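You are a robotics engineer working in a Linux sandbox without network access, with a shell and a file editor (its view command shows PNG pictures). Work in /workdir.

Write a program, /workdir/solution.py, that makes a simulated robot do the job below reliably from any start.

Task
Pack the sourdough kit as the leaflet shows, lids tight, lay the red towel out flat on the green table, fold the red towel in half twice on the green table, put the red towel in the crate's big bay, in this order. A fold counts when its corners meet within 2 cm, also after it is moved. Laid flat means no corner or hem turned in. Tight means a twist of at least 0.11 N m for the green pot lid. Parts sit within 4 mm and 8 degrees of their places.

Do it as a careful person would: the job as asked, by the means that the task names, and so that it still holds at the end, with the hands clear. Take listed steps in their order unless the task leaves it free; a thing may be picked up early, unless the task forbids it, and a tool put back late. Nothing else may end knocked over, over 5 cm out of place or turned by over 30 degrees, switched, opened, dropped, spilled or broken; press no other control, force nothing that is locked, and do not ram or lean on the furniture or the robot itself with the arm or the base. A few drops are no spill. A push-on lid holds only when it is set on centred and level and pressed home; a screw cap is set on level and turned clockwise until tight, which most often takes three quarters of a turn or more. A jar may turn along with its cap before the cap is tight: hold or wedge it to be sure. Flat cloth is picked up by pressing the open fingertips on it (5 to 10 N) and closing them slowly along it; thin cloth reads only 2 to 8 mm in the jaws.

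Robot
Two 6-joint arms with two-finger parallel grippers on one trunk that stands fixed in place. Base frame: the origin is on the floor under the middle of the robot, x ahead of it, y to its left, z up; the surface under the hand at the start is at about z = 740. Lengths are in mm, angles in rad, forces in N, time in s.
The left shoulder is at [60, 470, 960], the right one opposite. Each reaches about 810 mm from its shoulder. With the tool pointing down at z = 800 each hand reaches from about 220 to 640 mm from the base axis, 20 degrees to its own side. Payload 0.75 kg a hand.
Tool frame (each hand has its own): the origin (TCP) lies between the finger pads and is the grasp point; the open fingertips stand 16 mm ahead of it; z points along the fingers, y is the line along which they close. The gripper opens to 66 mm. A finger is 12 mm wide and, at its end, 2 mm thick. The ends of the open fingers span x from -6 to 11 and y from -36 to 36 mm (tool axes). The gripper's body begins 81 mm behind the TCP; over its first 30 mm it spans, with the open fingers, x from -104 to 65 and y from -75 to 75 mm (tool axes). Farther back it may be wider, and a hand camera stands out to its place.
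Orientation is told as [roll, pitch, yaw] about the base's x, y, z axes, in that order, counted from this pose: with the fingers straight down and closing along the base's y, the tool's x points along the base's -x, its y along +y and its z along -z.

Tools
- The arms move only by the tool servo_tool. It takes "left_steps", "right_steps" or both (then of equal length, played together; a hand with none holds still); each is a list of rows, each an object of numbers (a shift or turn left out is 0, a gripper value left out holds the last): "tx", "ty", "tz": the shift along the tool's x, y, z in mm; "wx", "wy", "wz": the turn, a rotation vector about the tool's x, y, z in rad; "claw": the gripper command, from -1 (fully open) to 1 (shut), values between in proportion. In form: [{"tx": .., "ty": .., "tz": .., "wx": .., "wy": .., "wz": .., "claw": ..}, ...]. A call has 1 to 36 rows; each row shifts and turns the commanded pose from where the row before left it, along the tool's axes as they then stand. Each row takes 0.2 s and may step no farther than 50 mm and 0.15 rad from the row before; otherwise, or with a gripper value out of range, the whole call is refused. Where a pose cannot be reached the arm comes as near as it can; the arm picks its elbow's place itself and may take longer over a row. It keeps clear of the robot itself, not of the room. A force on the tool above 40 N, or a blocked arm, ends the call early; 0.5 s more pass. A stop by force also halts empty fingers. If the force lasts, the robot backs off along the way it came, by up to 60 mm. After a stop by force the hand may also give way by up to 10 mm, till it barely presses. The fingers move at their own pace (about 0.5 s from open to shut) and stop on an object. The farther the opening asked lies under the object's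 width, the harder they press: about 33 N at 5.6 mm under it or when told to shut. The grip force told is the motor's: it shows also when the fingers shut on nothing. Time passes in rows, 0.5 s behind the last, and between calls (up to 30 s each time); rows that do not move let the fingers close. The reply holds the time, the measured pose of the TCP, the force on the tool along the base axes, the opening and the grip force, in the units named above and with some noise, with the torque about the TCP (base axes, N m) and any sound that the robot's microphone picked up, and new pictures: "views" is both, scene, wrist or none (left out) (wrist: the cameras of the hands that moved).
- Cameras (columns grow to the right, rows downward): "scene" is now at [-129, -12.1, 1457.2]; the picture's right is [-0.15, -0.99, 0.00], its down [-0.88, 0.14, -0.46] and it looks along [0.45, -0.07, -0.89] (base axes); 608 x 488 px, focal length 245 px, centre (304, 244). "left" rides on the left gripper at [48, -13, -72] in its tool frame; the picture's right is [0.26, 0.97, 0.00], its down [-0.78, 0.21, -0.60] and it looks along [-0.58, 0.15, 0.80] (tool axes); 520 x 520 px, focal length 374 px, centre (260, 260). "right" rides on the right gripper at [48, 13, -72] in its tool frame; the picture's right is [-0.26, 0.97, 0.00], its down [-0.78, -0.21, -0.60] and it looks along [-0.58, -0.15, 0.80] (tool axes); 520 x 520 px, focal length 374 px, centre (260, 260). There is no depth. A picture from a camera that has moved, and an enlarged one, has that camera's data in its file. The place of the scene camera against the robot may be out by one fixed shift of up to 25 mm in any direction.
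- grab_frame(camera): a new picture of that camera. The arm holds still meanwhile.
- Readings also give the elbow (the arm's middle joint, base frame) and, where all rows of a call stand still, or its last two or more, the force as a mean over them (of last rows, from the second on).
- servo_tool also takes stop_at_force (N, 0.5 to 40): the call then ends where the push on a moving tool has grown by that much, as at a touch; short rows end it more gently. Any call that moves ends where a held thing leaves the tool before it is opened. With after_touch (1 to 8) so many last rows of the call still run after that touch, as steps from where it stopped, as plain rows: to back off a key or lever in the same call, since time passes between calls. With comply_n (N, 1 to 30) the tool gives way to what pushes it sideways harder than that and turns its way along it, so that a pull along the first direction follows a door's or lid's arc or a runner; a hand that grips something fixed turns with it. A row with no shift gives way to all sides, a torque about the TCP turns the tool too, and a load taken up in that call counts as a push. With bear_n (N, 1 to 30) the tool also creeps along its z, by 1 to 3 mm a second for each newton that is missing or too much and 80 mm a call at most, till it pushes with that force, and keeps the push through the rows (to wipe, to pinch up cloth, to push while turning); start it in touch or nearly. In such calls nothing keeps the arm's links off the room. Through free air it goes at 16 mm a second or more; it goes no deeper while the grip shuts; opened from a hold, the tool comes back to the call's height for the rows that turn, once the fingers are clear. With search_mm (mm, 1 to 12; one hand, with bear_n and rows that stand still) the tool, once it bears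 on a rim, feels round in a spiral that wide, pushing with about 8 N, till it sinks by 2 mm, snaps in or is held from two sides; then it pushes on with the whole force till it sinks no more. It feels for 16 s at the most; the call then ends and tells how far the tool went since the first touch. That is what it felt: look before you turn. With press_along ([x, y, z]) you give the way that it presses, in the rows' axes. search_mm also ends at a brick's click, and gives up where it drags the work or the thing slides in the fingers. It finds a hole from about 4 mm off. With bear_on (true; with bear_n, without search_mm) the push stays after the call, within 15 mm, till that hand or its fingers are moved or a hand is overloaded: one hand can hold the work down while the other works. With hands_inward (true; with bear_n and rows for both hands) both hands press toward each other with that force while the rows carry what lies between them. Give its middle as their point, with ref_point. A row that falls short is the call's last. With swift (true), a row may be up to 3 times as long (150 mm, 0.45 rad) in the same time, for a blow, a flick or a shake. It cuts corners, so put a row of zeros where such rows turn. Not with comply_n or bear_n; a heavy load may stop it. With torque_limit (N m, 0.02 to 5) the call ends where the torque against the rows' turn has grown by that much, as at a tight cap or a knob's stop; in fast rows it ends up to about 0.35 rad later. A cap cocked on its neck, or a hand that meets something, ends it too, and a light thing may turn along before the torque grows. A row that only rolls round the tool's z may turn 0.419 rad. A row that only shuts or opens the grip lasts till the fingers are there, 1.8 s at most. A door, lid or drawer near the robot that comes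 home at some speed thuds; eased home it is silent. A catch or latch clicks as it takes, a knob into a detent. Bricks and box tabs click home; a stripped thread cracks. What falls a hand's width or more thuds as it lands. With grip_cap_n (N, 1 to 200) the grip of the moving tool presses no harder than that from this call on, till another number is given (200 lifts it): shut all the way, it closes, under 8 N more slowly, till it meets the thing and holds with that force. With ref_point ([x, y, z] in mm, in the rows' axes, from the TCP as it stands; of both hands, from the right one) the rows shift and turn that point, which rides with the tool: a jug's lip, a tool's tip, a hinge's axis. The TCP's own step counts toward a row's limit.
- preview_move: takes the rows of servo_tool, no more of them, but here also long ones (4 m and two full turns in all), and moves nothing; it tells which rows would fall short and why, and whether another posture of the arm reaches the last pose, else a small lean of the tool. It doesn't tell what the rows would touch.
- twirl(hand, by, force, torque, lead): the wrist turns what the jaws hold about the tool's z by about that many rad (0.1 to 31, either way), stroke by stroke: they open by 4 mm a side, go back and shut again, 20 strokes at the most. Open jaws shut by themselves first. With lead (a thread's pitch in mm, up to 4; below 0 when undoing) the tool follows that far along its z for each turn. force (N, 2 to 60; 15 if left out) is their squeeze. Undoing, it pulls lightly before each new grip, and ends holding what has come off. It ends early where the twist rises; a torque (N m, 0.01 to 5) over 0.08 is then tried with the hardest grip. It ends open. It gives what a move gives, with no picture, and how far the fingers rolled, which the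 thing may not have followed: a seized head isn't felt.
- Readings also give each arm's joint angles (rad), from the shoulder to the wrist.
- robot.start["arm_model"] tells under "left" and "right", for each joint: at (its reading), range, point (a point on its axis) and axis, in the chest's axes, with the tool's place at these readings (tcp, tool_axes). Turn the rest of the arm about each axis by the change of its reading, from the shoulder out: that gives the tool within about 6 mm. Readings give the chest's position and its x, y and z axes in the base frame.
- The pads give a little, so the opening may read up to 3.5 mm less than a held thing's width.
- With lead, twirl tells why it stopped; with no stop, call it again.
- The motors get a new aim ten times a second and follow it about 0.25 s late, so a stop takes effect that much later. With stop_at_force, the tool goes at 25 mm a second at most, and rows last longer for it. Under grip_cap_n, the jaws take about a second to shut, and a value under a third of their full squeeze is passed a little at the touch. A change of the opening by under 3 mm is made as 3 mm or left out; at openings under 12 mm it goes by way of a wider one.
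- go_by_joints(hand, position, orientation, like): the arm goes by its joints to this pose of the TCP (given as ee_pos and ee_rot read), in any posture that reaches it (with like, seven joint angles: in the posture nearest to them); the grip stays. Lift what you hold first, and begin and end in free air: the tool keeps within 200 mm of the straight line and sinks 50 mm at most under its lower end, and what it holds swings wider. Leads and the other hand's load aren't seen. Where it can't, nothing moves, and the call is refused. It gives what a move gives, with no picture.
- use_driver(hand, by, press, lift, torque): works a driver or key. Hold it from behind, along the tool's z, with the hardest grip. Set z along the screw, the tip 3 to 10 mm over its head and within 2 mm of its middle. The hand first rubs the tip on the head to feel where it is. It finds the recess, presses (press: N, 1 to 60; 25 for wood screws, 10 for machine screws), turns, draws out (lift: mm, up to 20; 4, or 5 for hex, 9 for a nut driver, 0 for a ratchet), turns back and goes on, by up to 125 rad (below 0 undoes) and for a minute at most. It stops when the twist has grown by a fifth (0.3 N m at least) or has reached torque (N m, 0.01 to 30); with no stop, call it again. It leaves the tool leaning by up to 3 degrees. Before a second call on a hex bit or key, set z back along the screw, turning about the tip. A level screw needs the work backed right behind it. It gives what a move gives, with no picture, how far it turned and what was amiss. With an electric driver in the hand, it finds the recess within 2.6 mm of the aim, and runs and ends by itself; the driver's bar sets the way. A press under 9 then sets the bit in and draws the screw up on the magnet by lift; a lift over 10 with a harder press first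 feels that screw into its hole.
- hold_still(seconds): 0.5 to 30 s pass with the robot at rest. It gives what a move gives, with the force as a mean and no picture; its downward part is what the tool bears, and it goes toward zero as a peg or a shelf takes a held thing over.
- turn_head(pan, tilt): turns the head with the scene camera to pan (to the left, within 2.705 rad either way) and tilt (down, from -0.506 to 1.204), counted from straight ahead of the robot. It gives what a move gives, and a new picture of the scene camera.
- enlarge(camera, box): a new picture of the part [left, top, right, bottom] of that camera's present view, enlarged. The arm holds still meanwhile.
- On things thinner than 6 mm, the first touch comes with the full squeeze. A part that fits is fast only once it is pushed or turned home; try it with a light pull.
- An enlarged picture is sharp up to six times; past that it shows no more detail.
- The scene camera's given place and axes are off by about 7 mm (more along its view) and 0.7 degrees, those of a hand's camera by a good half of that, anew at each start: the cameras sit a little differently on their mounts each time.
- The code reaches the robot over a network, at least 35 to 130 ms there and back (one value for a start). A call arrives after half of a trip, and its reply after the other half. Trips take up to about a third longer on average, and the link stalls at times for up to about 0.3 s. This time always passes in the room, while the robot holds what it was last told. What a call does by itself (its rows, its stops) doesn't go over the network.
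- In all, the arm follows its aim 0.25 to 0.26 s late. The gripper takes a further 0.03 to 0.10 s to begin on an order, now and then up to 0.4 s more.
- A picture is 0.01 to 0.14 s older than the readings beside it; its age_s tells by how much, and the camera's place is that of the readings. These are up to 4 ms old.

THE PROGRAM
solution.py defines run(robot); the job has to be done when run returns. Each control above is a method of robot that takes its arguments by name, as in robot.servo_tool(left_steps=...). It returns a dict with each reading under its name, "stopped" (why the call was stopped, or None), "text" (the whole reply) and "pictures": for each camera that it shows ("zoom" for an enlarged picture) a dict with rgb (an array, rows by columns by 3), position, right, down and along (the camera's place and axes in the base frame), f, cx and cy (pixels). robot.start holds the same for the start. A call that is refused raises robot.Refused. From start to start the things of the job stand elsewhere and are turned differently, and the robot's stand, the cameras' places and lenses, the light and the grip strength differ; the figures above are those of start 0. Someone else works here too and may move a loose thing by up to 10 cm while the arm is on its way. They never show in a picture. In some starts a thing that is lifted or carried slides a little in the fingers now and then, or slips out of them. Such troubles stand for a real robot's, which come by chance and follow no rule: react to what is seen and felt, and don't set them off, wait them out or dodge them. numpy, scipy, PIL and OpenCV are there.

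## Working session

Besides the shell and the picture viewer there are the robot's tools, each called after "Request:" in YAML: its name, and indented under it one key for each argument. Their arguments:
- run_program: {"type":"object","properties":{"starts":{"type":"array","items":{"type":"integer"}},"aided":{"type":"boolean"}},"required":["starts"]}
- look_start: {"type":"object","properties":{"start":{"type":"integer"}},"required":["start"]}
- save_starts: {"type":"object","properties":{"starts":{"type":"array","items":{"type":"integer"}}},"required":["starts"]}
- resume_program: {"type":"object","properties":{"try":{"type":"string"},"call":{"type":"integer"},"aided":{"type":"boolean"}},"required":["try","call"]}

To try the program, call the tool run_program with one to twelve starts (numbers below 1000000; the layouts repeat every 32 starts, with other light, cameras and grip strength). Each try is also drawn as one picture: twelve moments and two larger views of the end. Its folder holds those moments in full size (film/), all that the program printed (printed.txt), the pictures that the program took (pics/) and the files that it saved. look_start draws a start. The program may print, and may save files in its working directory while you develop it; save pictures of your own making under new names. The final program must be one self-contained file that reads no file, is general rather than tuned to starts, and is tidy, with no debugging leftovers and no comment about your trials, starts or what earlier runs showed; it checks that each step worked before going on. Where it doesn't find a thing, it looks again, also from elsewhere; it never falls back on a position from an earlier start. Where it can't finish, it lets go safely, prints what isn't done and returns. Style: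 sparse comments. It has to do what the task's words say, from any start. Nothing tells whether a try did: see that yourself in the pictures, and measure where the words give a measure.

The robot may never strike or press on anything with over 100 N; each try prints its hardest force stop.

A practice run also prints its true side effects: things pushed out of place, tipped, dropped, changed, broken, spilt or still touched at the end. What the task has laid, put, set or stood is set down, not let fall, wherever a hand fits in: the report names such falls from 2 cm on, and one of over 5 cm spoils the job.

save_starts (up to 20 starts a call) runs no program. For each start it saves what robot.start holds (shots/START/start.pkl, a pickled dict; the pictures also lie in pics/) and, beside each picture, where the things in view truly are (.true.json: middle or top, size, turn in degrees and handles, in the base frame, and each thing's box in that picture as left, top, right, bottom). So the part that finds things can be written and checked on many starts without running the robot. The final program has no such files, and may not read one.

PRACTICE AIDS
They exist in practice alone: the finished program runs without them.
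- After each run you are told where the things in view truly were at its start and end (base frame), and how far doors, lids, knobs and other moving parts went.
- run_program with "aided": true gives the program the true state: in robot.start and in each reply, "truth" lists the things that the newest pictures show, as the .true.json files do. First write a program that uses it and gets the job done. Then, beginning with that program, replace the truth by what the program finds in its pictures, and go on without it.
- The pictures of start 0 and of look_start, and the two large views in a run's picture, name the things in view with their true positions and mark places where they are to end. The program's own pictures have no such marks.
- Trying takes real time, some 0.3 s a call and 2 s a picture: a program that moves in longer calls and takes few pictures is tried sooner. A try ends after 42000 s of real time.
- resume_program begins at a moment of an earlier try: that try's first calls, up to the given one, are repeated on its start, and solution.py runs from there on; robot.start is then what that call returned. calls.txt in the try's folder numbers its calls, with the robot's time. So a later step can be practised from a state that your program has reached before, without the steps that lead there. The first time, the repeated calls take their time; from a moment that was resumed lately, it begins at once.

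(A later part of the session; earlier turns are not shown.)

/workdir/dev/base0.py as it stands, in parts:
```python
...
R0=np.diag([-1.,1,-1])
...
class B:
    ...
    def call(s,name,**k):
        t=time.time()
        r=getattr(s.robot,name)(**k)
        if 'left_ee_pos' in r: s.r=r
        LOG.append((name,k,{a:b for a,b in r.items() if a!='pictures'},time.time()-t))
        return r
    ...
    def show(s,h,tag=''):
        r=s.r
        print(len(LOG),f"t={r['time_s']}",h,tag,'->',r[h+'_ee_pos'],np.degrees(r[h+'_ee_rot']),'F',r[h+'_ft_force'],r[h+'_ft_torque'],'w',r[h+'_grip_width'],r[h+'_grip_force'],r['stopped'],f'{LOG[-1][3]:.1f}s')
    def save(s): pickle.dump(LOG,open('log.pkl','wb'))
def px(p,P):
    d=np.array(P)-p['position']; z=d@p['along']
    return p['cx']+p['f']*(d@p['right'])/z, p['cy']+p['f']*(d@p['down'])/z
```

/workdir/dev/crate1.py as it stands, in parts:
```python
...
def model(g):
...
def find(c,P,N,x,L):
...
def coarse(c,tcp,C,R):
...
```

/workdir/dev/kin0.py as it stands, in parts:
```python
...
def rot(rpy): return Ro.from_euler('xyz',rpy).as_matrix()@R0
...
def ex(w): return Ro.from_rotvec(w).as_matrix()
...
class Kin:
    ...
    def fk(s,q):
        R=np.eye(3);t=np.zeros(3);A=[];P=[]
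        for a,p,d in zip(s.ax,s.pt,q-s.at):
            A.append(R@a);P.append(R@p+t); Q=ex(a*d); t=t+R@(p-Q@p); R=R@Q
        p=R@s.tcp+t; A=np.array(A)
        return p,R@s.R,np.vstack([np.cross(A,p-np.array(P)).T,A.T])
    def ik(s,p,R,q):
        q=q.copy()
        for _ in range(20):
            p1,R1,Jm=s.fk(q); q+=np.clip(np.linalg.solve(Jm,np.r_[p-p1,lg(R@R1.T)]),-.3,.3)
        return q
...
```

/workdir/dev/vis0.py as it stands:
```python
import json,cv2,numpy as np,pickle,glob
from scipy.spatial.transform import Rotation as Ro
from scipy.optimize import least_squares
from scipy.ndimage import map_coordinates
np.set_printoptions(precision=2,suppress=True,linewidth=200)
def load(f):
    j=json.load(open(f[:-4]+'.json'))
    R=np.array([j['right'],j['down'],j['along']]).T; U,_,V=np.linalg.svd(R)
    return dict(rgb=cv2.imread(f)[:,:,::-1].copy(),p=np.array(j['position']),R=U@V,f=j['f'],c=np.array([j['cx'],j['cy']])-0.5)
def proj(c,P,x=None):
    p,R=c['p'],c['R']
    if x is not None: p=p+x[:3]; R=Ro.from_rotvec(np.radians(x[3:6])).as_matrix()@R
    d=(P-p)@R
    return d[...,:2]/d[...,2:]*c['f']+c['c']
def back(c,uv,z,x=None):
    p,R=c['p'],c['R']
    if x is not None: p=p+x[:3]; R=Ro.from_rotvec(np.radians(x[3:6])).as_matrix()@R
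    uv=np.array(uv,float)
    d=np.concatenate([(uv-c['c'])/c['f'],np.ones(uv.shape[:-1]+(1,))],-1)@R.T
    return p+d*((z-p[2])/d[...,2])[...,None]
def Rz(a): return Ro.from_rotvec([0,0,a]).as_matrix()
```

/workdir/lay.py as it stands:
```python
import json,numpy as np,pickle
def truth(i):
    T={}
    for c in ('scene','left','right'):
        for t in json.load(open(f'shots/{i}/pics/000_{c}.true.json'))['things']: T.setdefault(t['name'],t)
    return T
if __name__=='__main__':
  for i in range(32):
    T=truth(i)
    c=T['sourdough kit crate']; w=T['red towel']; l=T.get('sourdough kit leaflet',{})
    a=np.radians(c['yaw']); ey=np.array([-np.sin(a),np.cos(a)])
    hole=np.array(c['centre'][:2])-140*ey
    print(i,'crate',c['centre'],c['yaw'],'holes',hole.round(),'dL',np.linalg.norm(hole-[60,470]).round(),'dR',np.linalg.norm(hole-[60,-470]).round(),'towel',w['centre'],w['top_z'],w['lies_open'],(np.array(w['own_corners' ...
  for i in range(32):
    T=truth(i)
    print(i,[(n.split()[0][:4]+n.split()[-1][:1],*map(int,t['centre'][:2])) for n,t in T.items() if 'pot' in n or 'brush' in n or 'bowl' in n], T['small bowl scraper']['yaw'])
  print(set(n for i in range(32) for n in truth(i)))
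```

```bash
cd /workdir; python3 - <<'E'
from lay import *
H=dict(g=(-78,-161),y=(0,-161),p=(78,-161),br=(-82,-95),bl=(78,-95),s=(0,-93),bay=(0,62))
for i in range(32):
    T=truth(i); c=T['sourdough kit crate']; a=np.radians(c['yaw']); R=np.array([[np.cos(a),-np.sin(a)],[np.sin(a),np.cos(a)]])
    d={k:int(np.linalg.norm(R@v+c['centre'][:2]-[60,-470])) for k,v in H.items()}
    s=R@H['s']+c['centre'][:2]-[60,-470]
    ang=(c['yaw']-np.degrees(np.arctan2(s[1],s[0]))+90)%180-90
    far=[(n,int(np.linalg.norm(np.array(t['centre'][:2])-[60,470])),int(np.linalg.norm(np.array(t['centre'][:2])-[60,-470]))) for n,t in T.items() if ('pot' in n or 'brush' in n or 'bowl' in n)]
    print(i,d,'slot vs radial',int(ang),[f for f in far if min(f[1:])>600])
E
cd dev; cat > an1.py <<'E'
from crate1 import *
from kin0 import *
import sys
sys.path.insert(0,'..')
G=np.array([23,-78,-161,27.3,0,-161,24.85,78,-161,22.37,-82,-95,20.38,78,-95,19.88,0,-93,41.3,3.05,-65,-195,126.])
for s in (0,5):
    d=f'../runs/005_start{s}'; ALL=pickle.load(open(d+'/log.pkl','rb'))
    t=[t for t in ALL[0][2]['truth'] if t['name']=='sourdough kit crate'][0]
    C=np.array([*t['centre'][:2],740.]); R=Rz(np.radians(t['yaw']))
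    F=iter(sorted(glob.glob(d+'/pics/*right.png'))[1:])
    P,N=model(G); P=P@R.T+C; N=N@R.T
    st=pickle.load(open(f'../shots/{s}/start.pkl','rb')); h='right'; K=Kin(st['arm_model'][h]); pc=np.array(st[h+'_ee_pos']);Rc=rot(st[h+'_ee_rot'])
    e=None; out=[]
    for i,(n_,k,r,_) in enumerate(ALL):
        for row in k[h+'_steps']:
            pc=pc+Rc@[row.get(a,0) for a in('tx','ty','tz')]; Rc=Rc@ex([row.get(a,0) for a in('wx','wy','wz')])
        if 'views' not in k: continue
        c=load(next(F)); tcp=np.array(r['right_ee_pos'])
        x=coarse(c,tcp,C,R) if e is None or i>62 else np.r_[ex(np.radians(e))@(c['p']-tcp)+tcp+dt-c['p'],e]
        for L in (14,10,6,4,3,2):
            ok,q,n=find(c,P,N,x,L)
            o=least_squares(lambda x:((proj(c,P[ok],x)-q[ok])*n[ok]).sum(1),x,loss='cauchy',f_scale=L/5); x=o.x
        e=x[3:]; dt=ex(np.radians(e))@(tcp-c['p'])+c['p']+x[:3]-tcp
        q=np.array(r[h+'_joint angles'])[J]; qm=K.ik(tcp,rot(r[h+'_ee_rot']),q); qc=K.ik(pc,Rc,q)
        if i==0: p0=pc.copy()
        out.append((r,dt,e,qm,pc,Rc))
        np.set_printoptions(precision=1)
        if s==0 or i>62: print(i,'cmd',pc-p0,'rd',tcp-p0,'dt',dt,'dr',e,'q',(qm*1000).round().astype(int),'e',((qc-qm)*1000).round().astype(int),r[h+'_ft_force'] if i<63 else f'{np.median(abs(o.fun)):.2f}')
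    pickle.dump(out,open(f'err{s}.pkl','wb'))
E
python3 an1.py | sed 's/  */ /g'
```

```text
0 {'g': 532, 'y': 455, 'p': 379, 'br': 550, 'bl': 398, 's': 472, 'bay': 541} slot vs radial 18 [('seed pot', 602, 865)]
1 {'g': 391, 'y': 344, 'p': 311, 'br': 445, 'bl': 374, 's': 404, 'bay': 547} slot vs radial 63 []
2 {'g': 517, 'y': 451, 'p': 388, 'br': 555, 'bl': 433, 's': 491, 'bay': 603} slot vs radial 40 [('seed pot', 668, 778)]
3 {'g': 394, 'y': 472, 'p': 550, 'br': 393, 'bl': 552, 's': 474, 'bay': 514} slot vs radial -6 [('yellow pot lid', 857, 697), ('purple pot lid', 655, 885)]
4 {'g': 617, 'y': 547, 'p': 479, 'br': 597, 'bl': 448, 's': 519, 'bay': 485} slot vs radial -21 [('salt pot', 670, 714)]
5 {'g': 261, 'y': 258, 'p': 278, 'br': 326, 'bl': 339, 's': 325, 'bay': 480} slot vs radial -84 [('flour pot', 907, 662)]
6 {'g': 408, 'y': 386, 'p': 380, 'br': 471, 'bl': 446, 's': 453, 'bay': 607} slot vs radial 81 [('starter pot', 691, 723), ('flour pot', 630, 922), ('salt pot', 852, 645), ('round flour brush', 635, 778)]
7 {'g': 622, 'y': 637, 'p': 661, 'br': 557, 'bl': 600, 's': 572, 'bay': 425} slot vs radial 73 [('starter pot', 642, 769), ('salt pot', 615, 674), ('yellow pot lid', 772, 679)]
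8 {'g': 687, 'y': 618, 'p': 553, 'br': 662, 'bl': 518, 's': 587, 'bay': 539} slot vs radial -25 [('flour pot', 673, 659)]
9 {'g': 634, 'y': 633, 'p': 642, 'br': 568, 'bl': 578, 's': 565, 'bay': 411} slot vs radial 86 [('starter pot', 645, 720), ('round flour brush', 616, 939), ('yellow pot lid', 845, 679)]
10 {'g': 602, 'y': 652, 'p': 707, 'br': 548, 'bl': 664, 's': 604, 'bay': 511} slot vs radial 42 [('seed pot', 603, 1096), ('salt pot', 677, 897), ('blue pot lid', 653, 784)]
11 {'g': 722, 'y': 645, 'p': 568, 'br': 738, 'bl': 583, 's': 658, 'bay': 712} slot vs radial 14 []
12 {'g': 457, 'y': 390, 'p': 327, 'br': 494, 'bl': 373, 's': 430, 'bay': 543} slot vs radial 40 [('seed pot', 830, 632), ('round flour brush', 648, 628), ('green pot lid', 631, 946)]
13 {'g': 493, 'y': 415, 'p': 338, 'br': 496, 'bl': 336, 's': 414, 'bay': 450} slot vs radial 3 [('seed pot', 624, 751), ('round flour brush', 649, 640)]
14 {'g': 676, 'y': 681, 'p': 695, 'br': 610, 'bl': 631, 's': 614, 'bay': 460} slot vs radial 82 [('flour pot', 619, 1012), ('seed pot', 610, 870)]
15 {'g': 704, 'y': 672, 'p': 649, 'br': 647, 'bl': 585, 's': 609, 'bay': 470} slot vs radial -67 [('seed pot', 661, 813), ('round flour brush', 726, 741), ('purple pot lid', 670, 654), ('blue pot lid', 829, 688)]
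16 {'g': 618, 'y': 562, 'p': 511, 'br': 580, 'bl': 460, 's': 514, 'bay': 428} slot vs radial -41 [('starter pot', 734, 815)]
17 {'g': 403, 'y': 361, 'p': 334, 'br': 459, 'bl': 398, 's': 423, 'bay': 569} slot vs radial 67 [('seed pot', 687, 738), ('yellow pot lid', 637, 820)]
18 {'g': 568, 'y': 596, 'p': 633, 'br': 504, 'bl': 577, 's': 535, 'bay': 404} slot vs radial 62 [('flour pot', 620, 1033), ('yellow pot lid', 626, 937)]
19 {'g': 371, 'y': 445, 'p': 520, 'br': 395, 'bl': 540, 's': 469, 'bay': 552} slot vs radial -24 []
20 {'g': 690, 'y': 639, 'p': 594, 'br': 646, 'bl': 539, 's': 587, 'bay': 483} slot vs radial -47 [('green pot lid', 640, 899), ('yellow pot lid', 803, 648)]
21 {'g': 629, 'y': 615, 'p': 612, 'br': 566, 'bl': 546, 's': 548, 'bay': 394} slot vs radial -82 [('flour pot', 654, 976), ('yellow pot lid', 666, 685)]
22 {'g': 555, 'y': 479, 'p': 404, 'br': 549, 'bl': 390, 's': 467, 'bay': 477} slot vs radial -5 [('starter pot', 679, 768), ('flour pot', 878, 690), ('salt pot', 632, 839)]
23 {'g': 299, 'y': 336, 'p': 386, 'br': 360, 'bl': 436, 's': 394, 'bay': 535} slot vs radial -61 [('round flour brush', 656, 810)]
24 {'g': 392, 'y': 380, 'p': 384, 'br': 457, 'bl': 450, 's': 448, 'bay': 603} slot vs radial 87 [('salt pot', 645, 924), ('purple pot lid', 607, 1161)]
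25 {'g': 402, 'y': 478, 'p': 554, 'br': 387, 'bl': 547, 's': 469, 'bay': 484} slot vs radial 3 [('seed pot', 759, 710), ('round flour brush', 612, 763)]
26 {'g': 447, 'y': 406, 'p': 376, 'br': 504, 'bl': 439, 's': 467, 'bay': 612} slot vs radial 66 []
27 {'g': 456, 'y': 512, 'p': 574, 'br': 407, 'bl': 538, 's': 471, 'bay': 403} slot vs radial 34 [('starter pot', 658, 831), ('seed pot', 698, 699), ('salt pot', 779, 624), ('round flour brush', 667, 926)]
28 {'g': 426, 'y': 376, 'p': 337, 'br': 478, 'bl': 398, 's': 433, 'bay': 572} slot vs radial 59 [('starter pot', 723, 822), ('salt pot', 643, 870)]
29 {'g': 545, 'y': 469, 'p': 393, 'br': 541, 'bl': 382, 's': 459, 'bay': 475} slot vs radial -3 [('flour pot', 659, 787), ('seed pot', 615, 873)]
30 {'g': 503, 'y': 440, 'p': 381, 'br': 545, 'bl': 431, 's': 485, 'bay': 604} slot vs radial 44 [('salt pot', 681, 842), ('green pot lid', 606, 1161)]
31 {'g': 514, 'y': 444, 'p': 376, 'br': 496, 'bl': 345, 's': 417, 'bay': 397} slot vs radial -18 [('starter pot', 632, 808), ('seed pot', 607, 602), ('salt pot', 779, 683), ('round flour brush', 632, 690)]
0 cmd [0. 0. 0.] rd [1.8 1.1 6.9] dt [-5.1 -5.2 1.6] dr [ 0.9 3. -1.6] q [ 359 390 1550 3 1196 361] e [ 0 6 15 -3 -15 -3] [0.7, 0.3, 2.6]
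1 cmd [0. 0. 0.] rd [2.2 1.2 6.5] dt [-4.2 -6.3 0.3] dr [ 1. 2.9 -1.6] q [ 359 390 1551 5 1192 358] e [ 1 6 14 -4 -11 1] [0.5, 0.7, 2.7]
2 cmd [0. 0. 0.] rd [2.2 1.2 6.5] dt [-4.2 -6.2 0.3] dr [ 1. 3. -1.6] q [ 359 390 1551 5 1192 358] e [ 1 6 14 -4 -11 1] [0.9, 0.6, 2.7]
3 cmd [1.5 0. 0. ] rd [2. 1.4 5.3] dt [-4.2 -6.1 0.6] dr [ 1. 3. -1.5] q [ 360 393 1551 3 1192 360] e [-1 8 7 -3 -8 -2] [-0.2, 1.1, 2.7]
4 cmd [3. 0. 0.] rd [1.6 1.1 2.4] dt [-4. -6.3 0.7] dr [ 1. 2.9 -1.6] q [ 359 399 1551 4 1193 359] e [-2 5 0 -4 -6 -2] [-6.1, -1.9, 0.7]
5 cmd [4.5 0. 0. ] rd [1.7 1.2 1.1] dt [-4.2 -6.1 0.7] dr [ 1. 3. -1.6] q [ 360 402 1551 3 1191 356] e [-3 7 -7 -3 -2 0] [-7.9, -2.5, 0.1]
6 cmd [6. 0. 0.] rd [3.1 1.6 0.3] dt [-4.2 -6. 0.8] dr [ 1. 3. -1.6] q [ 359 409 1543 4 1194 355] e [-4 5 -6 -4 -2 -1] [-7.4, -1.9, 0.5]
7 cmd [7.5 0. 0. ] rd [4.5 2.2 0.2] dt [-4.1 -6.5 0.4] dr [ 1. 3. -1.6] q [ 359 414 1536 4 1197 355] e [-5 4 -6 -4 -2 -2] [-7.6, -1.5, -0.2]
8 cmd [9. 0. 0.] rd [6.5 1.9 0.1] dt [-4.5 -5.8 0.7] dr [ 1. 3. -1.5] q [ 357 419 1527 4 1200 353] e [-4 3 -4 -4 -3 -1] [-7.8, -1.9, -0.3]
9 cmd [10.5 0. 0. ] rd [7.3 2.2 0.2] dt [-4.2 -6.1 0.8] dr [ 1. 3. -1.5] q [ 357 422 1522 4 1202 353] e [-5 5 -7 -4 -2 -2] [-7.0, -2.2, -0.6]
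10 cmd [12. 0. 0.] rd [9.4 2.3 0.3] dt [-4.4 -6.2 0.5] dr [ 1. 2.9 -1.5] q [ 356 428 1512 4 1207 351] e [-5 3 -4 -4 -3 -2] [-7.3, -2.0, 0.1]
11 cmd [10.5 0. 0. ] rd [9.5 2.4 0.5] dt [-4.3 -6.2 0.7] dr [ 1. 2.9 -1.5] q [ 356 428 1511 4 1207 352] e [-4 -2 4 -4 -7 -1] [-2.4, 0.2, 0.4]
12 cmd [9. 0. 0.] rd [9.9 2.5 0.2] dt [-4.2 -6.1 0.8] dr [ 1. 2.9 -1.5] q [ 356 429 1511 3 1205 352] e [-3 -6 11 -3 -7 0] [3.5, 1.3, 2.0]
13 cmd [7.5 0. 0. ] rd [ 8.4 1.9 -1.6] dt [-4.1 -6.2 0.6] dr [ 1. 2.9 -1.6] q [ 355 428 1518 5 1202 351] e [ -1 -10 11 -5 -7 2] [4.5, 2.0, 1.0]
14 cmd [6. 0. 0.] rd [ 7.3 1.8 -3. ] dt [-4. -6.3 0.6] dr [ 1. 3. -1.6] q [ 357 428 1523 4 1199 352] e [ -1 -15 13 -3 -7 2] [6.3, 2.6, 0.8]
15 cmd [4.5 0. 0. ] rd [ 5.8 0.9 -4.7] dt [-4. -6.1 1. ] dr [ 1. 2.9 -1.6] q [ 356 428 1529 3 1199 352] e [ 0 -19 15 -3 -9 4] [8.0, 2.5, -1.8]
16 cmd [3. 0. 0.] rd [ 4.5 0.5 -6.2] dt [-4.1 -6.2 0.5] dr [ 1. 2.9 -1.6] q [ 356 427 1537 4 1194 351] e [ 2 -23 14 -4 -8 5] [8.5, 3.6, -0.8]
17 cmd [1.5 0. 0. ] rd [ 3.1 0.2 -6. ] dt [-3.8 -6. 0.6] dr [ 1. 2.9 -1.6] q [ 356 422 1543 4 1192 354] e [ 2 -22 15 -4 -8 4] [8.3, 2.6, -0.8]
18 cmd [0. 0. 0.] rd [ 2.2 -0.1 -6.7] dt [-4.3 -6.3 0.8] dr [ 1. 3. -1.6] q [ 356 420 1549 4 1188 354] e [ 4 -25 16 -4 -7 5] [9.1, 2.8, -1.5]
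19 cmd [-1.5 0. 0. ] rd [ 0.5 -0.6 -6.4] dt [-4.4 -6.4 0.4] dr [ 1. 2.9 -1.6] q [ 357 415 1558 4 1186 356] e [ 4 -23 14 -4 -7 4] [8.8, 2.0, -1.4]
20 cmd [-3. 0. 0.] rd [-0.9 -1.1 -6.7] dt [-4.1 -6.5 0.8] dr [ 1. 3. -1.6] q [ 356 411 1565 5 1183 356] e [ 6 -24 14 -4 -7 5] [8.8, 2.4, -0.9]
21 cmd [-1.5 0. 0. ] rd [-1. -1.2 -6.7] dt [-4.3 -6.5 0.7] dr [ 1. 3. -1.6] q [ 356 411 1565 5 1183 356] e [ 5 -19 7 -4 -4 4] [6.8, 0.9, -2.3]
22 cmd [0. 0. 0.] rd [-1. -1.2 -6.7] dt [-4.2 -6.4 0.7] dr [ 1. 3. -1.6] q [ 356 411 1565 5 1183 356] e [ 3 -15 0 -4 -1 3] [3.5, 1.1, -3.1]
23 cmd [0. 1.5 0. ] rd [-1.4 -0.8 -6.7] dt [-4.2 -6.7 0.8] dr [ 1. 3. -1.6] q [ 358 410 1566 3 1183 358] e [ 5 -13 -4 -2 -1 4] [0.3, -0.8, -2.9]
24 cmd [0. 3. 0.] rd [-1.7 0.3 -6.3] dt [-4.1 -6.7 0.9] dr [ 1. 3. -1.6] q [ 361 410 1565 3 1185 361] e [ 5 -11 -5 -2 -1 4] [-3.5, -1.2, -2.6]
25 cmd [0. 4.5 0. ] rd [-1.8 2.1 -5.4] dt [-4.4 -7.2 0.3] dr [ 1. 3. -1.6] q [ 365 411 1561 3 1188 365] e [ 5 -10 -4 -3 -4 4] [-3.7, -1.9, -2.7]
26 cmd [0. 6. 0.] rd [-1.7 3.6 -4.6] dt [-4.2 -6.5 0.5] dr [ 0.9 3. -1.6] q [ 367 410 1558 5 1189 366] e [ 5 -8 -4 -4 -4 5] [-3.0, -2.2, -2.0]
27 cmd [0. 7.5 0. ] rd [-2.3 5.3 -4.9] dt [-4.1 -6.6 0.6] dr [ 0.9 3. -1.7] q [ 371 411 1558 5 1189 368] e [ 4 -7 -7 -4 -2 6] [-2.0, -1.5, -2.1]
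28 cmd [0. 9. 0.] rd [-2. 6.8 -4.3] dt [-4.3 -6.8 0.5] dr [ 0.9 3. -1.6] q [ 374 412 1555 4 1189 374] e [ 4 -6 -6 -4 -2 4] [-3.2, -1.8, -1.6]
29 cmd [ 0. 10.5 0. ] rd [-1.5 8.7 -2.8] dt [-4. -7. 0.6] dr [ 1. 3. -1.6] q [ 377 411 1551 4 1190 377] e [ 4 -3 -5 -4 -1 4] [-5.2, -2.1, -1.3]
30 cmd [ 0. 12. 0.] rd [-0.5 10.1 -1.5] dt [-4.3 -6.9 0.2] dr [ 0.9 3. -1.6] q [ 380 412 1545 3 1192 380] e [ 5 -2 -2 -3 -3 4] [-6.2, -3.1, -0.6]
31 cmd [ 0. 10.5 0. ] rd [-0.7 10.3 -1.4] dt [-4.1 -6.5 0.6] dr [ 1. 3. -1.6] q [ 380 412 1543 4 1195 380] e [ 1 -5 3 -4 -6 1] [-4.7, -1.9, 0.1]
32 cmd [0. 9. 0.] rd [-0.7 10.3 -1.4] dt [-4.1 -6.4 0.6] dr [ 1. 3. -1.6] q [ 380 412 1543 4 1195 380] e [-2 -6 5 -4 -7 -2] [-2.6, -1.2, -0.8]
33 cmd [0. 7.5 0. ] rd [-0.6 10.3 -1.4] dt [-4.2 -6.5 0.6] dr [ 1. 3. -1.6] q [ 380 413 1543 4 1195 380] e [-5 -8 9 -4 -9 -5] [1.6, 1.1, 0.2]
34 cmd [0. 6. 0.] rd [-0.1 10.2 -1.2] dt [-4.4 -6.3 0.6] dr [ 1. 3. -1.6] q [ 380 410 1547 4 1188 376] e [-7 -7 8 -3 -2 -4] [3.7, 1.7, 1.3]
35 cmd [0. 4.5 0. ] rd [ 0.6 8.4 -1.2] dt [-4.3 -6. 0.6] dr [ 0.9 3. -1.6] q [ 375 410 1547 3 1188 369] e [-6 -9 10 -3 -3 -1] [4.5, 2.2, 0.4]
36 cmd [0. 3. 0.] rd [ 0.6 7.3 -1.8] dt [-4.3 -6.4 0.4] dr [ 1. 3. -1.6] q [ 373 410 1548 4 1188 366] e [ -7 -11 12 -4 -4 -1] [5.2, 2.6, 0.1]
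37 cmd [0. 1.5 0. ] rd [ 0.1 5.6 -2.4] dt [-4.2 -6.2 0.7] dr [ 1. 3. -1.5] q [ 370 411 1550 4 1190 366] e [ -7 -13 13 -3 -8 -4] [5.7, 3.5, -0.5]
38 cmd [0. 0. 0.] rd [ 0.5 4.2 -2.6] dt [-4.3 -6. 0.7] dr [ 1. 3. -1.6] q [ 367 410 1551 4 1190 363] e [ -7 -15 14 -3 -8 -4] [4.4, 3.3, -0.7]
39 cmd [ 0. -1.5 0. ] rd [-0. 2.9 -3.7] dt [-4.4 -6.3 0.6] dr [ 1. 3. -1.6] q [ 364 410 1556 4 1186 360] e [ -8 -15 11 -4 -5 -4] [6.4, 3.7, 0.4]
40 cmd [ 0. -3. 0.] rd [-0.5 1.3 -4.8] dt [-4.1 -6.3 0.4] dr [ 1. 2.9 -1.6] q [ 362 410 1559 4 1187 358] e [ -8 -18 12 -3 -8 -6] [6.2, 4.2, -1.2]
41 cmd [ 0. -1.5 0. ] rd [-0.5 1.3 -4.8] dt [-4. -6.3 0.4] dr [ 1. 3. -1.6] q [ 362 410 1559 4 1187 358] e [ -5 -16 9 -3 -7 -3] [3.1, 2.3, -0.9]
42 cmd [0. 0. 0.] rd [-0.6 1.3 -4.8] dt [-4.1 -6.3 0.4] dr [ 1. 3. -1.6] q [ 362 410 1559 4 1187 358] e [ -2 -14 6 -3 -5 0] [2.5, 0.6, -1.3]
43 cmd [0. 0. 1.5] rd [-1.1 1.2 -5.1] dt [-4.1 -6.3 0.6] dr [ 1. 3. -1.6] q [ 362 410 1560 4 1188 358] e [ -2 -16 2 -4 -2 1] [1.3, 0.5, -2.5]
44 cmd [0. 0. 3.] rd [-2.4 0.5 -5. ] dt [-3.8 -6.2 0.9] dr [ 1. 2.9 -1.6] q [ 361 410 1560 4 1195 357] e [ -1 -18 0 -4 -6 2] [-0.1, -0.5, -2.8]
45 cmd [0. 0. 4.5] rd [-2.8 0.4 -5. ] dt [-4. -6.1 0.7] dr [ 1. 3. -1.6] q [ 361 410 1560 5 1197 356] e [ -1 -20 -2 -4 -3 2] [0.5, 0.5, -3.5]
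46 cmd [0. 0. 6.] rd [-3.5 0.2 -4.9] dt [-4.4 -6.1 0.7] dr [ 1. 3. -1.6] q [ 362 410 1560 4 1201 357] e [ -2 -22 -5 -4 -3 2] [0.3, 0.7, -4.1]
47 cmd [0. 0. 7.5] rd [-3.3 0.5 -2.8] dt [-4.2 -6.4 0.1] dr [ 1. 3. -1.6] q [ 362 408 1555 4 1207 358] e [ -2 -22 -2 -4 -5 1] [0.2, 0.2, -3.8]
48 cmd [0. 0. 9.] rd [-3.2 0.3 -1.2] dt [-4.2 -6.2 0.8] dr [ 1. 2.9 -1.6] q [ 362 405 1555 3 1209 358] e [ -2 -20 -4 -3 -2 1] [1.3, 0.2, -4.5]
49 cmd [ 0. 0. 10.5] rd [-3.5 0.2 0.2] dt [-4.1 -6.2 0.8] dr [ 1. 3. -1.6] q [ 362 403 1552 4 1215 357] e [ -2 -21 -4 -4 -4 2] [0.7, 0.6, -4.4]
50 cmd [ 0. 0. 12.] rd [-3. 0.5 2.3] dt [-4.1 -6.4 0.8] dr [ 1. 2.9 -1.5] q [ 362 401 1548 3 1220 358] e [ -2 -20 -2 -3 -4 1] [-0.5, -0.5, -3.6]
51 cmd [ 0. 0. 10.5] rd [-2.6 0.7 2.2] dt [-4.3 -6.4 1. ] dr [ 1. 3. -1.6] q [ 362 402 1547 5 1218 357] e [ -2 -19 1 -4 -7 2] [2.5, 1.0, -3.0]
52 cmd [0. 0. 9.] rd [-2. 0.9 2.2] dt [-4.1 -6.5 0.7] dr [ 1. 3. -1.6] q [ 362 403 1546 4 1217 357] e [ -2 -18 4 -4 -10 1] [1.4, 0.4, -2.9]
53 cmd [0. 0. 7.5] rd [-1. 1.2 2.1] dt [-4.2 -6.4 0.6] dr [ 1. 2.9 -1.6] q [ 362 402 1547 3 1210 358] e [ -2 -16 6 -2 -8 1] [4.3, 1.0, -1.8]
54 cmd [0. 0. 6.] rd [-0. 1.6 1.9] dt [-4.5 -6.4 0.6] dr [ 1. 3. -1.6] q [ 362 403 1547 3 1204 358] e [ -2 -14 8 -3 -6 1] [4.0, 1.4, 0.1]
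55 cmd [0. 0. 4.5] rd [0.5 1.8 1.9] dt [-4.2 -6.4 0.6] dr [ 0.9 3. -1.6] q [ 362 402 1548 4 1201 358] e [ -2 -12 10 -3 -6 1] [6.4, 2.5, 0.4]
56 cmd [0. 0. 3.] rd [0.6 1.9 1.2] dt [-4.3 -6.3 0.7] dr [ 1. 3. -1.6] q [ 362 403 1549 4 1199 358] e [ -2 -11 12 -3 -9 1] [6.0, 2.6, -0.3]
57 cmd [0. 0. 1.5] rd [1.3 1.8 0.9] dt [-4.6 -6.4 0.6] dr [ 1. 3. -1.6] q [ 361 403 1550 4 1193 357] e [-1 -9 12 -4 -7 2] [3.4, 1.6, 0.0]
58 cmd [0. 0. 0.] rd [1.7 2. 0.7] dt [-4.3 -6.3 0.7] dr [ 1. 3. -1.6] q [ 361 403 1552 4 1189 357] e [-1 -7 13 -4 -7 2] [4.1, 1.9, 0.8]
59 cmd [ 0. 0. -1.5] rd [2. 2.1 0.7] dt [-4.4 -6.4 0.4] dr [ 1. 3. -1.6] q [ 361 402 1552 3 1187 357] e [ -2 -5 15 -3 -10 2] [3.5, 1.4, 1.7]
60 cmd [ 0. 0. -3.] rd [ 1.5 1.9 -0.6] dt [-4.1 -6.4 0.7] dr [ 1. 3. -1.6] q [ 361 402 1557 3 1182 357] e [-2 -3 13 -3 -9 2] [3.1, 1.1, 0.9]
61 cmd [ 0. 0. -1.5] rd [ 1.4 1.8 -0.6] dt [-4.1 -6.4 0.6] dr [ 1. 3. -1.6] q [ 361 402 1557 3 1182 357] e [-1 -4 10 -3 -5 2] [2.6, 1.2, 1.4]
62 cmd [0. 0. 0.] rd [ 1. 1.7 -0.6] dt [-4.3 -6.3 0.4] dr [ 1. 3. -1.6] q [ 361 402 1557 4 1184 357] e [-1 -6 8 -4 -2 2] [1.7, 0.5, -0.2]
64 cmd [-5. 0. 16.5] rd [-4.3 3.3 11.3] dt [-3.5 -5.8 -0.9] dr [ 1.2 3. -1.5] q [ 328 296 1691 111 1027 269] e [ -7 -19 11 0 -4 -7] 0.22
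66 cmd [-13.3 -23.8 73.3] rd [-15.6 -24.9 63.4] dt [-1.7 -7.6 -0.2] dr [ 1.3 2.9 -1.4] q [ 336 246 1572 -40 1308 -343] e [ 3 -16 -11 -6 1 -6] 0.25
68 cmd [ 9.5 -31.8 57.6] rd [ 6.7 -29.5 57.1] dt [ 2.1 -6.7 0. ] dr [ 1.6 3. -1.3] q [ 300 316 1489 -18 1320 -1096] e [ -3 5 -10 -9 3 -1] 0.25
70 cmd [ 15.5 -0.9 -46.4] rd [ 13.5 -1.3 -46. ] dt [ 4.2 -5.5 0.5] dr [ 1.5 3.2 -1.8] q [ 355 544 1485 -22 1188 -1725] e [ 1 5 -7 -5 0 -8] 0.25
72 cmd [26. -6.6 -7.1] rd [23.3 -3.6 -7.4] dt [ 4.3 -2.2 0.6] dr [ 1.5 3.3 -1.5] q [ 337 541 1353 -5 1354 -2265] e [-5 3 -7 -6 1 -4] 0.24
74 cmd [ 19. -17.2 9. ] rd [ 17.8 -13.4 1.7] dt [ 4. -6.2 -0.5] dr [ 1.7 3.2 -1.5] q [ 306 371 1603 33 1068 -1516] e [ -5 -16 0 -10 5 8] 0.23
76 cmd [ 10.7 -6.7 -23.6] rd [ 9.6 -7.7 -22.1] dt [-0. -8.9 0.5] dr [ 1.1 2.9 -1.9] q [ 378 456 1549 -103 1158 -585] e [ 5 7 -6 -9 0 10] 0.24
78 cmd [ 4.1 -0. -13.5] rd [ 1.6 4.3 -13.5] dt [-4.1 -5.7 2.7] dr [ 1. 2.9 -1.4] q [ 346 509 1432 49 1336 317] e [-9 4 -7 -4 5 6] 0.25
80 cmd [-13.7 24.2 75. ] rd [-11.4 23.7 70.1] dt [-5.3 -3.5 0.7] dr [ 0.9 3.2 -1.1] q [ 397 291 1485 51 1318 1087] e [ 6 -14 4 -7 4 6] 0.24
82 cmd [ 13.2 10.6 -14. ] rd [ 10.6 13.6 -13.3] dt [-3.4 1. 3.6] dr [ 1.1 3.3 -1.1] q [ 312 514 1428 164 1290 1637] e [-6 3 -2 -4 -4 9] 0.25
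84 cmd [25.2 17.4 17.1] rd [23.5 15.6 11.4] dt [-0.7 2.3 2.5] dr [ 1.2 3.4 -1. ] q [ 324 513 1338 120 1355 2390] e [ 5 -8 -6 -5 0 9] 0.23
86 cmd [39.3 18.1 51. ] rd [41. 18.5 43.8] dt [ 0.9 0.8 -0.1] dr [ 1.3 3.5 -1.2] q [ 361 423 1372 12 1231 2859] e [ 4 -22 11 -10 -5 7] 0.24
88 cmd [ 15.4 1.5 -44.9] rd [ 17.8 5.5 -40.6] dt [-2.4 0.9 0.5] dr [ 0.9 3.3 -1.8] q [ 361 502 1535 -10 1093 2173] e [-4 1 13 -6 -5 -9] 0.24
90 cmd [ 13.7 2. -41.9] rd [ 11.3 5.8 -48.3] dt [-4.2 -1. 1.8] dr [ 1.1 3.2 -1.5] q [ 312 502 1571 135 1070 1246] e [ -7 -14 -1 -5 4 -1] 0.25
92 cmd [-8.1 -0. 27.1] rd [-10.8 -1.6 16.9] dt [-4.1 -5.9 2.3] dr [ 0.9 2.9 -1.4] q [ 373 439 1443 -18 1409 381] e [ 6 -19 -8 -11 -1 0] 0.23
64 cmd [-5. 0. 16.5] rd [-3.8 3.1 16. ] dt [-10.8 -5.9 3.6] dr [-1.4 0.2 6.7] q [-196 -211 2317 193 970 -310] e [-8 -5 2 -6 0 -3] 0.24
66 cmd [-13.3 -23.8 73.3] rd [-15.5 -22.3 69.4] dt [ -4.8 -10.9 5.8] dr [-1.4 1.2 6.3] q [-171 -299 2193 -12 1204 -856] e [ 2 -5 -8 -9 0 -5] 0.23
68 cmd [ 9.5 -31.8 57.6] rd [ 6.6 -27.7 55.9] dt [ 2.5 -11.2 6.1] dr [-1.5 1.3 6.4] q [ -180 -194 2142 -6 1171 -1575] e [ -5 8 -14 -10 3 -6] 0.24
70 cmd [ 15.5 -0.9 -46.4] rd [ 18.9 0.8 -43.7] dt [ 8.7 -6.2 6.4] dr [-1.2 1.2 6.8] q [ -52 65 2235 -54 893 -2109] e [ 1 2 11 -13 -5 1] 0.24
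72 cmd [26. -6.6 -7.1] rd [ 23.7 -2.9 -10.7] dt [10.8 -1.7 5.2] dr [-1.2 1.1 6.7] q [ -62 41 2130 -50 1079 -2643] e [ -7 -10 -3 -8 -4 -1] 0.25
74 cmd [ 19. -17.2 9. ] rd [ 20.3 -14.6 8.6] dt [ 5.2 -8.3 5.6] dr [-1.9 0.8 6.7] q [ -186 -119 2244 100 934 -2053] e [ -3 -6 5 -12 -4 15] 0.24
76 cmd [ 10.7 -6.7 -23.6] rd [ 14.2 -6.1 -20.4] dt [ -0.8 -10.5 7.5] dr [-1.4 1.5 6.7] q [ -39 -51 2284 -125 876 -966] e [ 1 5 7 -7 1 8] 0.24
78 cmd [ 4.1 -0. -13.5] rd [ 1.8 2.4 -13.5] dt [-8.4 -6.4 8. ] dr [-0.3 0.7 6.6] q [ -75 6 2190 -7 1092 -87] e [ -1 6 -8 -10 0 19] 0.25
80 cmd [-13.7 24.2 75. ] rd [-14. 24.7 71.8] dt [-10.3 0.4 4.9] dr [-1.5 0.2 6.3] q [ -53 -300 2186 75 1230 621] e [ 5 -5 -7 -10 7 10] 0.23
82 cmd [ 13.2 10.6 -14. ] rd [ 10.8 14.6 -12.9] dt [-6.4 6.2 7.5] dr [-0.6 -0.3 6.6] q [-111 28 2164 122 1098 1199] e [-10 5 -4 -3 -9 9] 0.25
84 cmd [25.2 17.4 17.1] rd [22. 17.7 12. ] dt [0.6 8.4 6.3] dr [-1.1 -0.1 6.6] q [ -84 -12 2109 100 1150 1965] e [ 5 -10 -10 -8 2 11] 0.24
86 cmd [39.3 18.1 51. ] rd [40.3 18.4 50.5] dt [3.4 8.1 6. ] dr [-2.4 0.1 6.4] q [ -63 -147 2118 78 1062 2402] e [ 8 -9 8 -15 -8 16] 0.24
88 cmd [ 15.4 1.5 -44.9] rd [ 18.2 5. -40.3] dt [-2.6 9.8 5.8] dr [-1.4 0.3 6.9] q [ -61 17 2281 -10 827 1752] e [ -9 9 8 -8 -8 -11] 0.24
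90 cmd [ 13.7 2. -41.9] rd [ 12. 6.9 -41.3] dt [-9.5 4.1 6.5] dr [-0.8 -0.1 6.9] q [-140 33 2271 148 881 760] e [-12 7 -8 -8 0 -2] 0.24
92 cmd [-8.1 -0. 27.1] rd [-11.4 1.4 22.7] dt [-8.2 -6. 7.9] dr [-0.5 1. 6.4] q [ -37 -124 2197 -71 1184 1] e [ 3 -6 -11 -10 3 -6] 0.23
```

```bash
cd /workdir/dev; python3 - <<'E'
from kin0 import *
for s in (0,5,14,22):
    st=pickle.load(open(f'../shots/{s}/start.pkl','rb'))
    for h in ('left','right'):
        K=Kin(st['arm_model'][h]); print(s,h,K.fk(np.zeros(6))[0],np.linalg.norm(np.diff(np.vstack([K.pt,K.tcp]),axis=0),axis=1),K.pt[1], K.fk(K.at)[0]-st[h+'_ee_pos'], K.fk(np.zeros(6))[2][3:].T.round().tolist())
E
cat > /workdir/dev/geo0.py <<'E'
SH={'left':np.array([60,470,960.]),'right':np.array([60,-470,960.])}
def Rz(a): return Ro.from_rotvec([0,0,a]).as_matrix()
def Ry(a): return Ro.from_rotvec([0,a,0]).as_matrix()
def hand(yaw,lean=0): return Rz(yaw)@Ry(-lean)@R0
def wrist(h,p,R): return np.linalg.norm(p-199.7*R[:,2]-SH[h])
def both(b,tg,claw=None,step=45,**k):
    n=max(len(b.rows(*b.cmd[h],np.array(p,float),R,step)) for h,(p,R) in tg.items())
    rows={h+'_steps':b.rows(*b.cmd[h],np.array(p,float),R,claw=claw,n=n)+[{}]*k.get('rest',0) for h,(p,R) in tg.items()}
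    k.pop('rest',0)
    for h,(p,R) in tg.items(): b.cmd[h]=(np.array(p,float),R)
    N=len(list(rows.values())[0])
    for i in range(0,N,36):
        r=b.call('servo_tool',**{a:v[i:i+36] for a,v in rows.items()},**(k if i+36>=N else {}))
    for h in tg: b.show(h,f'{np.array(tg[h][0])}')
    return r
import sys
sys.stdout=open('out.txt','w',buffering=1)
E
cd /workdir; cat dev/base0.py dev/geo0.py > solution.py; cat >> solution.py <<'E'
def run(robot):
    b=B(robot)
    both(b,{'left':([300,600,1000],hand(0)),'right':([300,-600,1000],hand(0))})
    r=b.call('turn_head',pan=0,tilt=0.85); r=b.call('grab_frame',camera='scene'); p=r['pictures']['scene']
    T={t['name']:t for t in r['truth']}
    def zoom(P,w):
        u,v=px(p,P); k=w/2*p['f']/((np.array(P)-p['position'])@p['along']); k=max(k,50)
        u=np.clip(u,k,608-k)
        b.call('enlarge',camera='scene',box=[float(u-k),float(v-.8*k),float(u+k),float(v+.8*k)])
    for y in (450,0,-450): zoom([520,y,740],700)
    for x in (360,610):
        for y in (480,220,-40): zoom([x,y+T['red towel']['centre'][1],760],300)
    zoom(T['sourdough kit crate']['centre'],560)
    rng=np.random.default_rng(int(T['salt pot']['centre'][0]))
    c=np.array(T['sourdough kit crate']['centre']); a=np.radians(T['sourdough kit crate']['yaw'])
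    c=c-130*np.array([-np.sin(a),np.cos(a),0])
    m=np.mean([t['centre'] for n,t in T.items() if 'pot' in n],0)
    for i in range(16):
        tg={}
        for h,sg,goal in (('left',1,m),('right',-1,c)):
            for _ in range(10000):
                P=np.array([rng.uniform(280,520 if sg>0 else 680),sg*rng.uniform(-50 if (i%2==0)==(sg>0) else 330,600),rng.uniform(880,1020)])
                d=P-SH[h]; az=np.arctan2(d[1],d[0]); yaw=az+rng.uniform(-1.6,1.6); lean=rng.uniform(-.1,.6)
                R=hand(yaw,lean); cam=P+R@[48,0,-72]; v=R.T@(goal-cam); v/=v[2]
                if 250<wrist(h,P,R)<590 and abs(v[1])<0.3 and -0.5-_/3000<v[0]<-0.2 and (P[0]<520 or P[1]<-250): break
            else: P,R=b.cmd[h]
            tg[h]=(P,R)
        both(b,tg,views='wrist',rest=3)
        if i==0:
            for cl in (0,0.7,-1):
                b.call('servo_tool',left_steps=[{'claw':cl},{}],right_steps=[{'claw':cl},{}],views='wrist')
    b.save()
E
```

```text
0 left [ 119.41  469.97 1759.72] [ 48.1  305.82 200.02  99.99 104.83  94.92] [ 60. 470. 960.] [0.1 0.  0.1] [[0.0, 0.0, -1.0], [0.0, 1.0, 0.0], [0.0, 1.0, 0.0], [-0.0, 0.0, -1.0], [0.0, 1.0, 0.0], [-0.0, 0.0, -1.0]]
0 right [ 119.41 -470.   1759.74] [ 48.   305.81 199.99 100.04 104.72  95.02] [  60. -470.  960.] [0. 0. 0.] [[0.0, 0.0, 1.0], [-0.0, 1.0, 0.0], [-0.0, 1.0, -0.0], [0.0, -0.0, 1.0], [-0.0, 1.0, 0.0], [0.0, -0.0, 1.0]]
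5 left [ 119.4   470.03 1759.75] [ 48.1  305.84 199.98 100.02 104.73  95.03] [ 60. 470. 960.] [ 0.  -0.1  0.2] [[0.0, 0.0, -1.0], [-0.0, 1.0, 0.0], [-0.0, 1.0, 0.0], [0.0, 0.0, -1.0], [0.0, 1.0, 0.0], [0.0, -0.0, -1.0]]
5 right [ 119.47 -470.05 1759.85] [ 48.   305.88 199.96 100.03 104.82  95.02] [  60. -470.  960.] [0.  0.1 0.1] [[0.0, 0.0, 1.0], [0.0, 1.0, 0.0], [0.0, 1.0, -0.0], [-0.0, -0.0, 1.0], [0.0, 1.0, -0.0], [-0.0, -0.0, 1.0]]
14 left [ 119.58  469.94 1759.83] [ 48.   305.9  199.97 100.06 104.73  95.02] [ 60. 470. 960.] [ 0.  -0.1  0. ] [[0.0, 0.0, -1.0], [-0.0, 1.0, 0.0], [-0.0, 1.0, 0.0], [-0.0, -0.0, -1.0], [-0.0, 1.0, -0.0], [-0.0, 0.0, -1.0]]
14 right [ 119.37 -469.98 1759.78] [ 48.1  305.84 200.04  99.98 104.73  95.03] [  60. -470.  960.] [-0.1  0.2 -0.1] [[0.0, 0.0, 1.0], [0.0, 1.0, 0.0], [0.0, 1.0, -0.0], [-0.0, -0.0, 1.0], [0.0, 1.0, -0.0], [-0.0, 0.0, 1.0]]
22 left [ 119.34  470.08 1759.75] [ 48.1  305.83 199.98 100.03 104.73  95.03] [ 60. 470. 960.] [0.  0.2 0. ] [[0.0, 0.0, -1.0], [0.0, 1.0, 0.0], [0.0, 1.0, -0.0], [0.0, -0.0, -1.0], [-0.0, 1.0, -0.0], [-0.0, -0.0, -1.0]]
22 right [ 119.48 -470.07 1759.84] [ 48.   305.89 200.04 100.   104.73  95.03] [  60. -470.  960.] [0.1 0.  0. ] [[0.0, 0.0, 1.0], [0.0, 1.0, 0.0], [0.0, 1.0, 0.0], [-0.0, 0.0, 1.0], [0.0, 1.0, -0.0], [-0.0, 0.0, 1.0]]
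```

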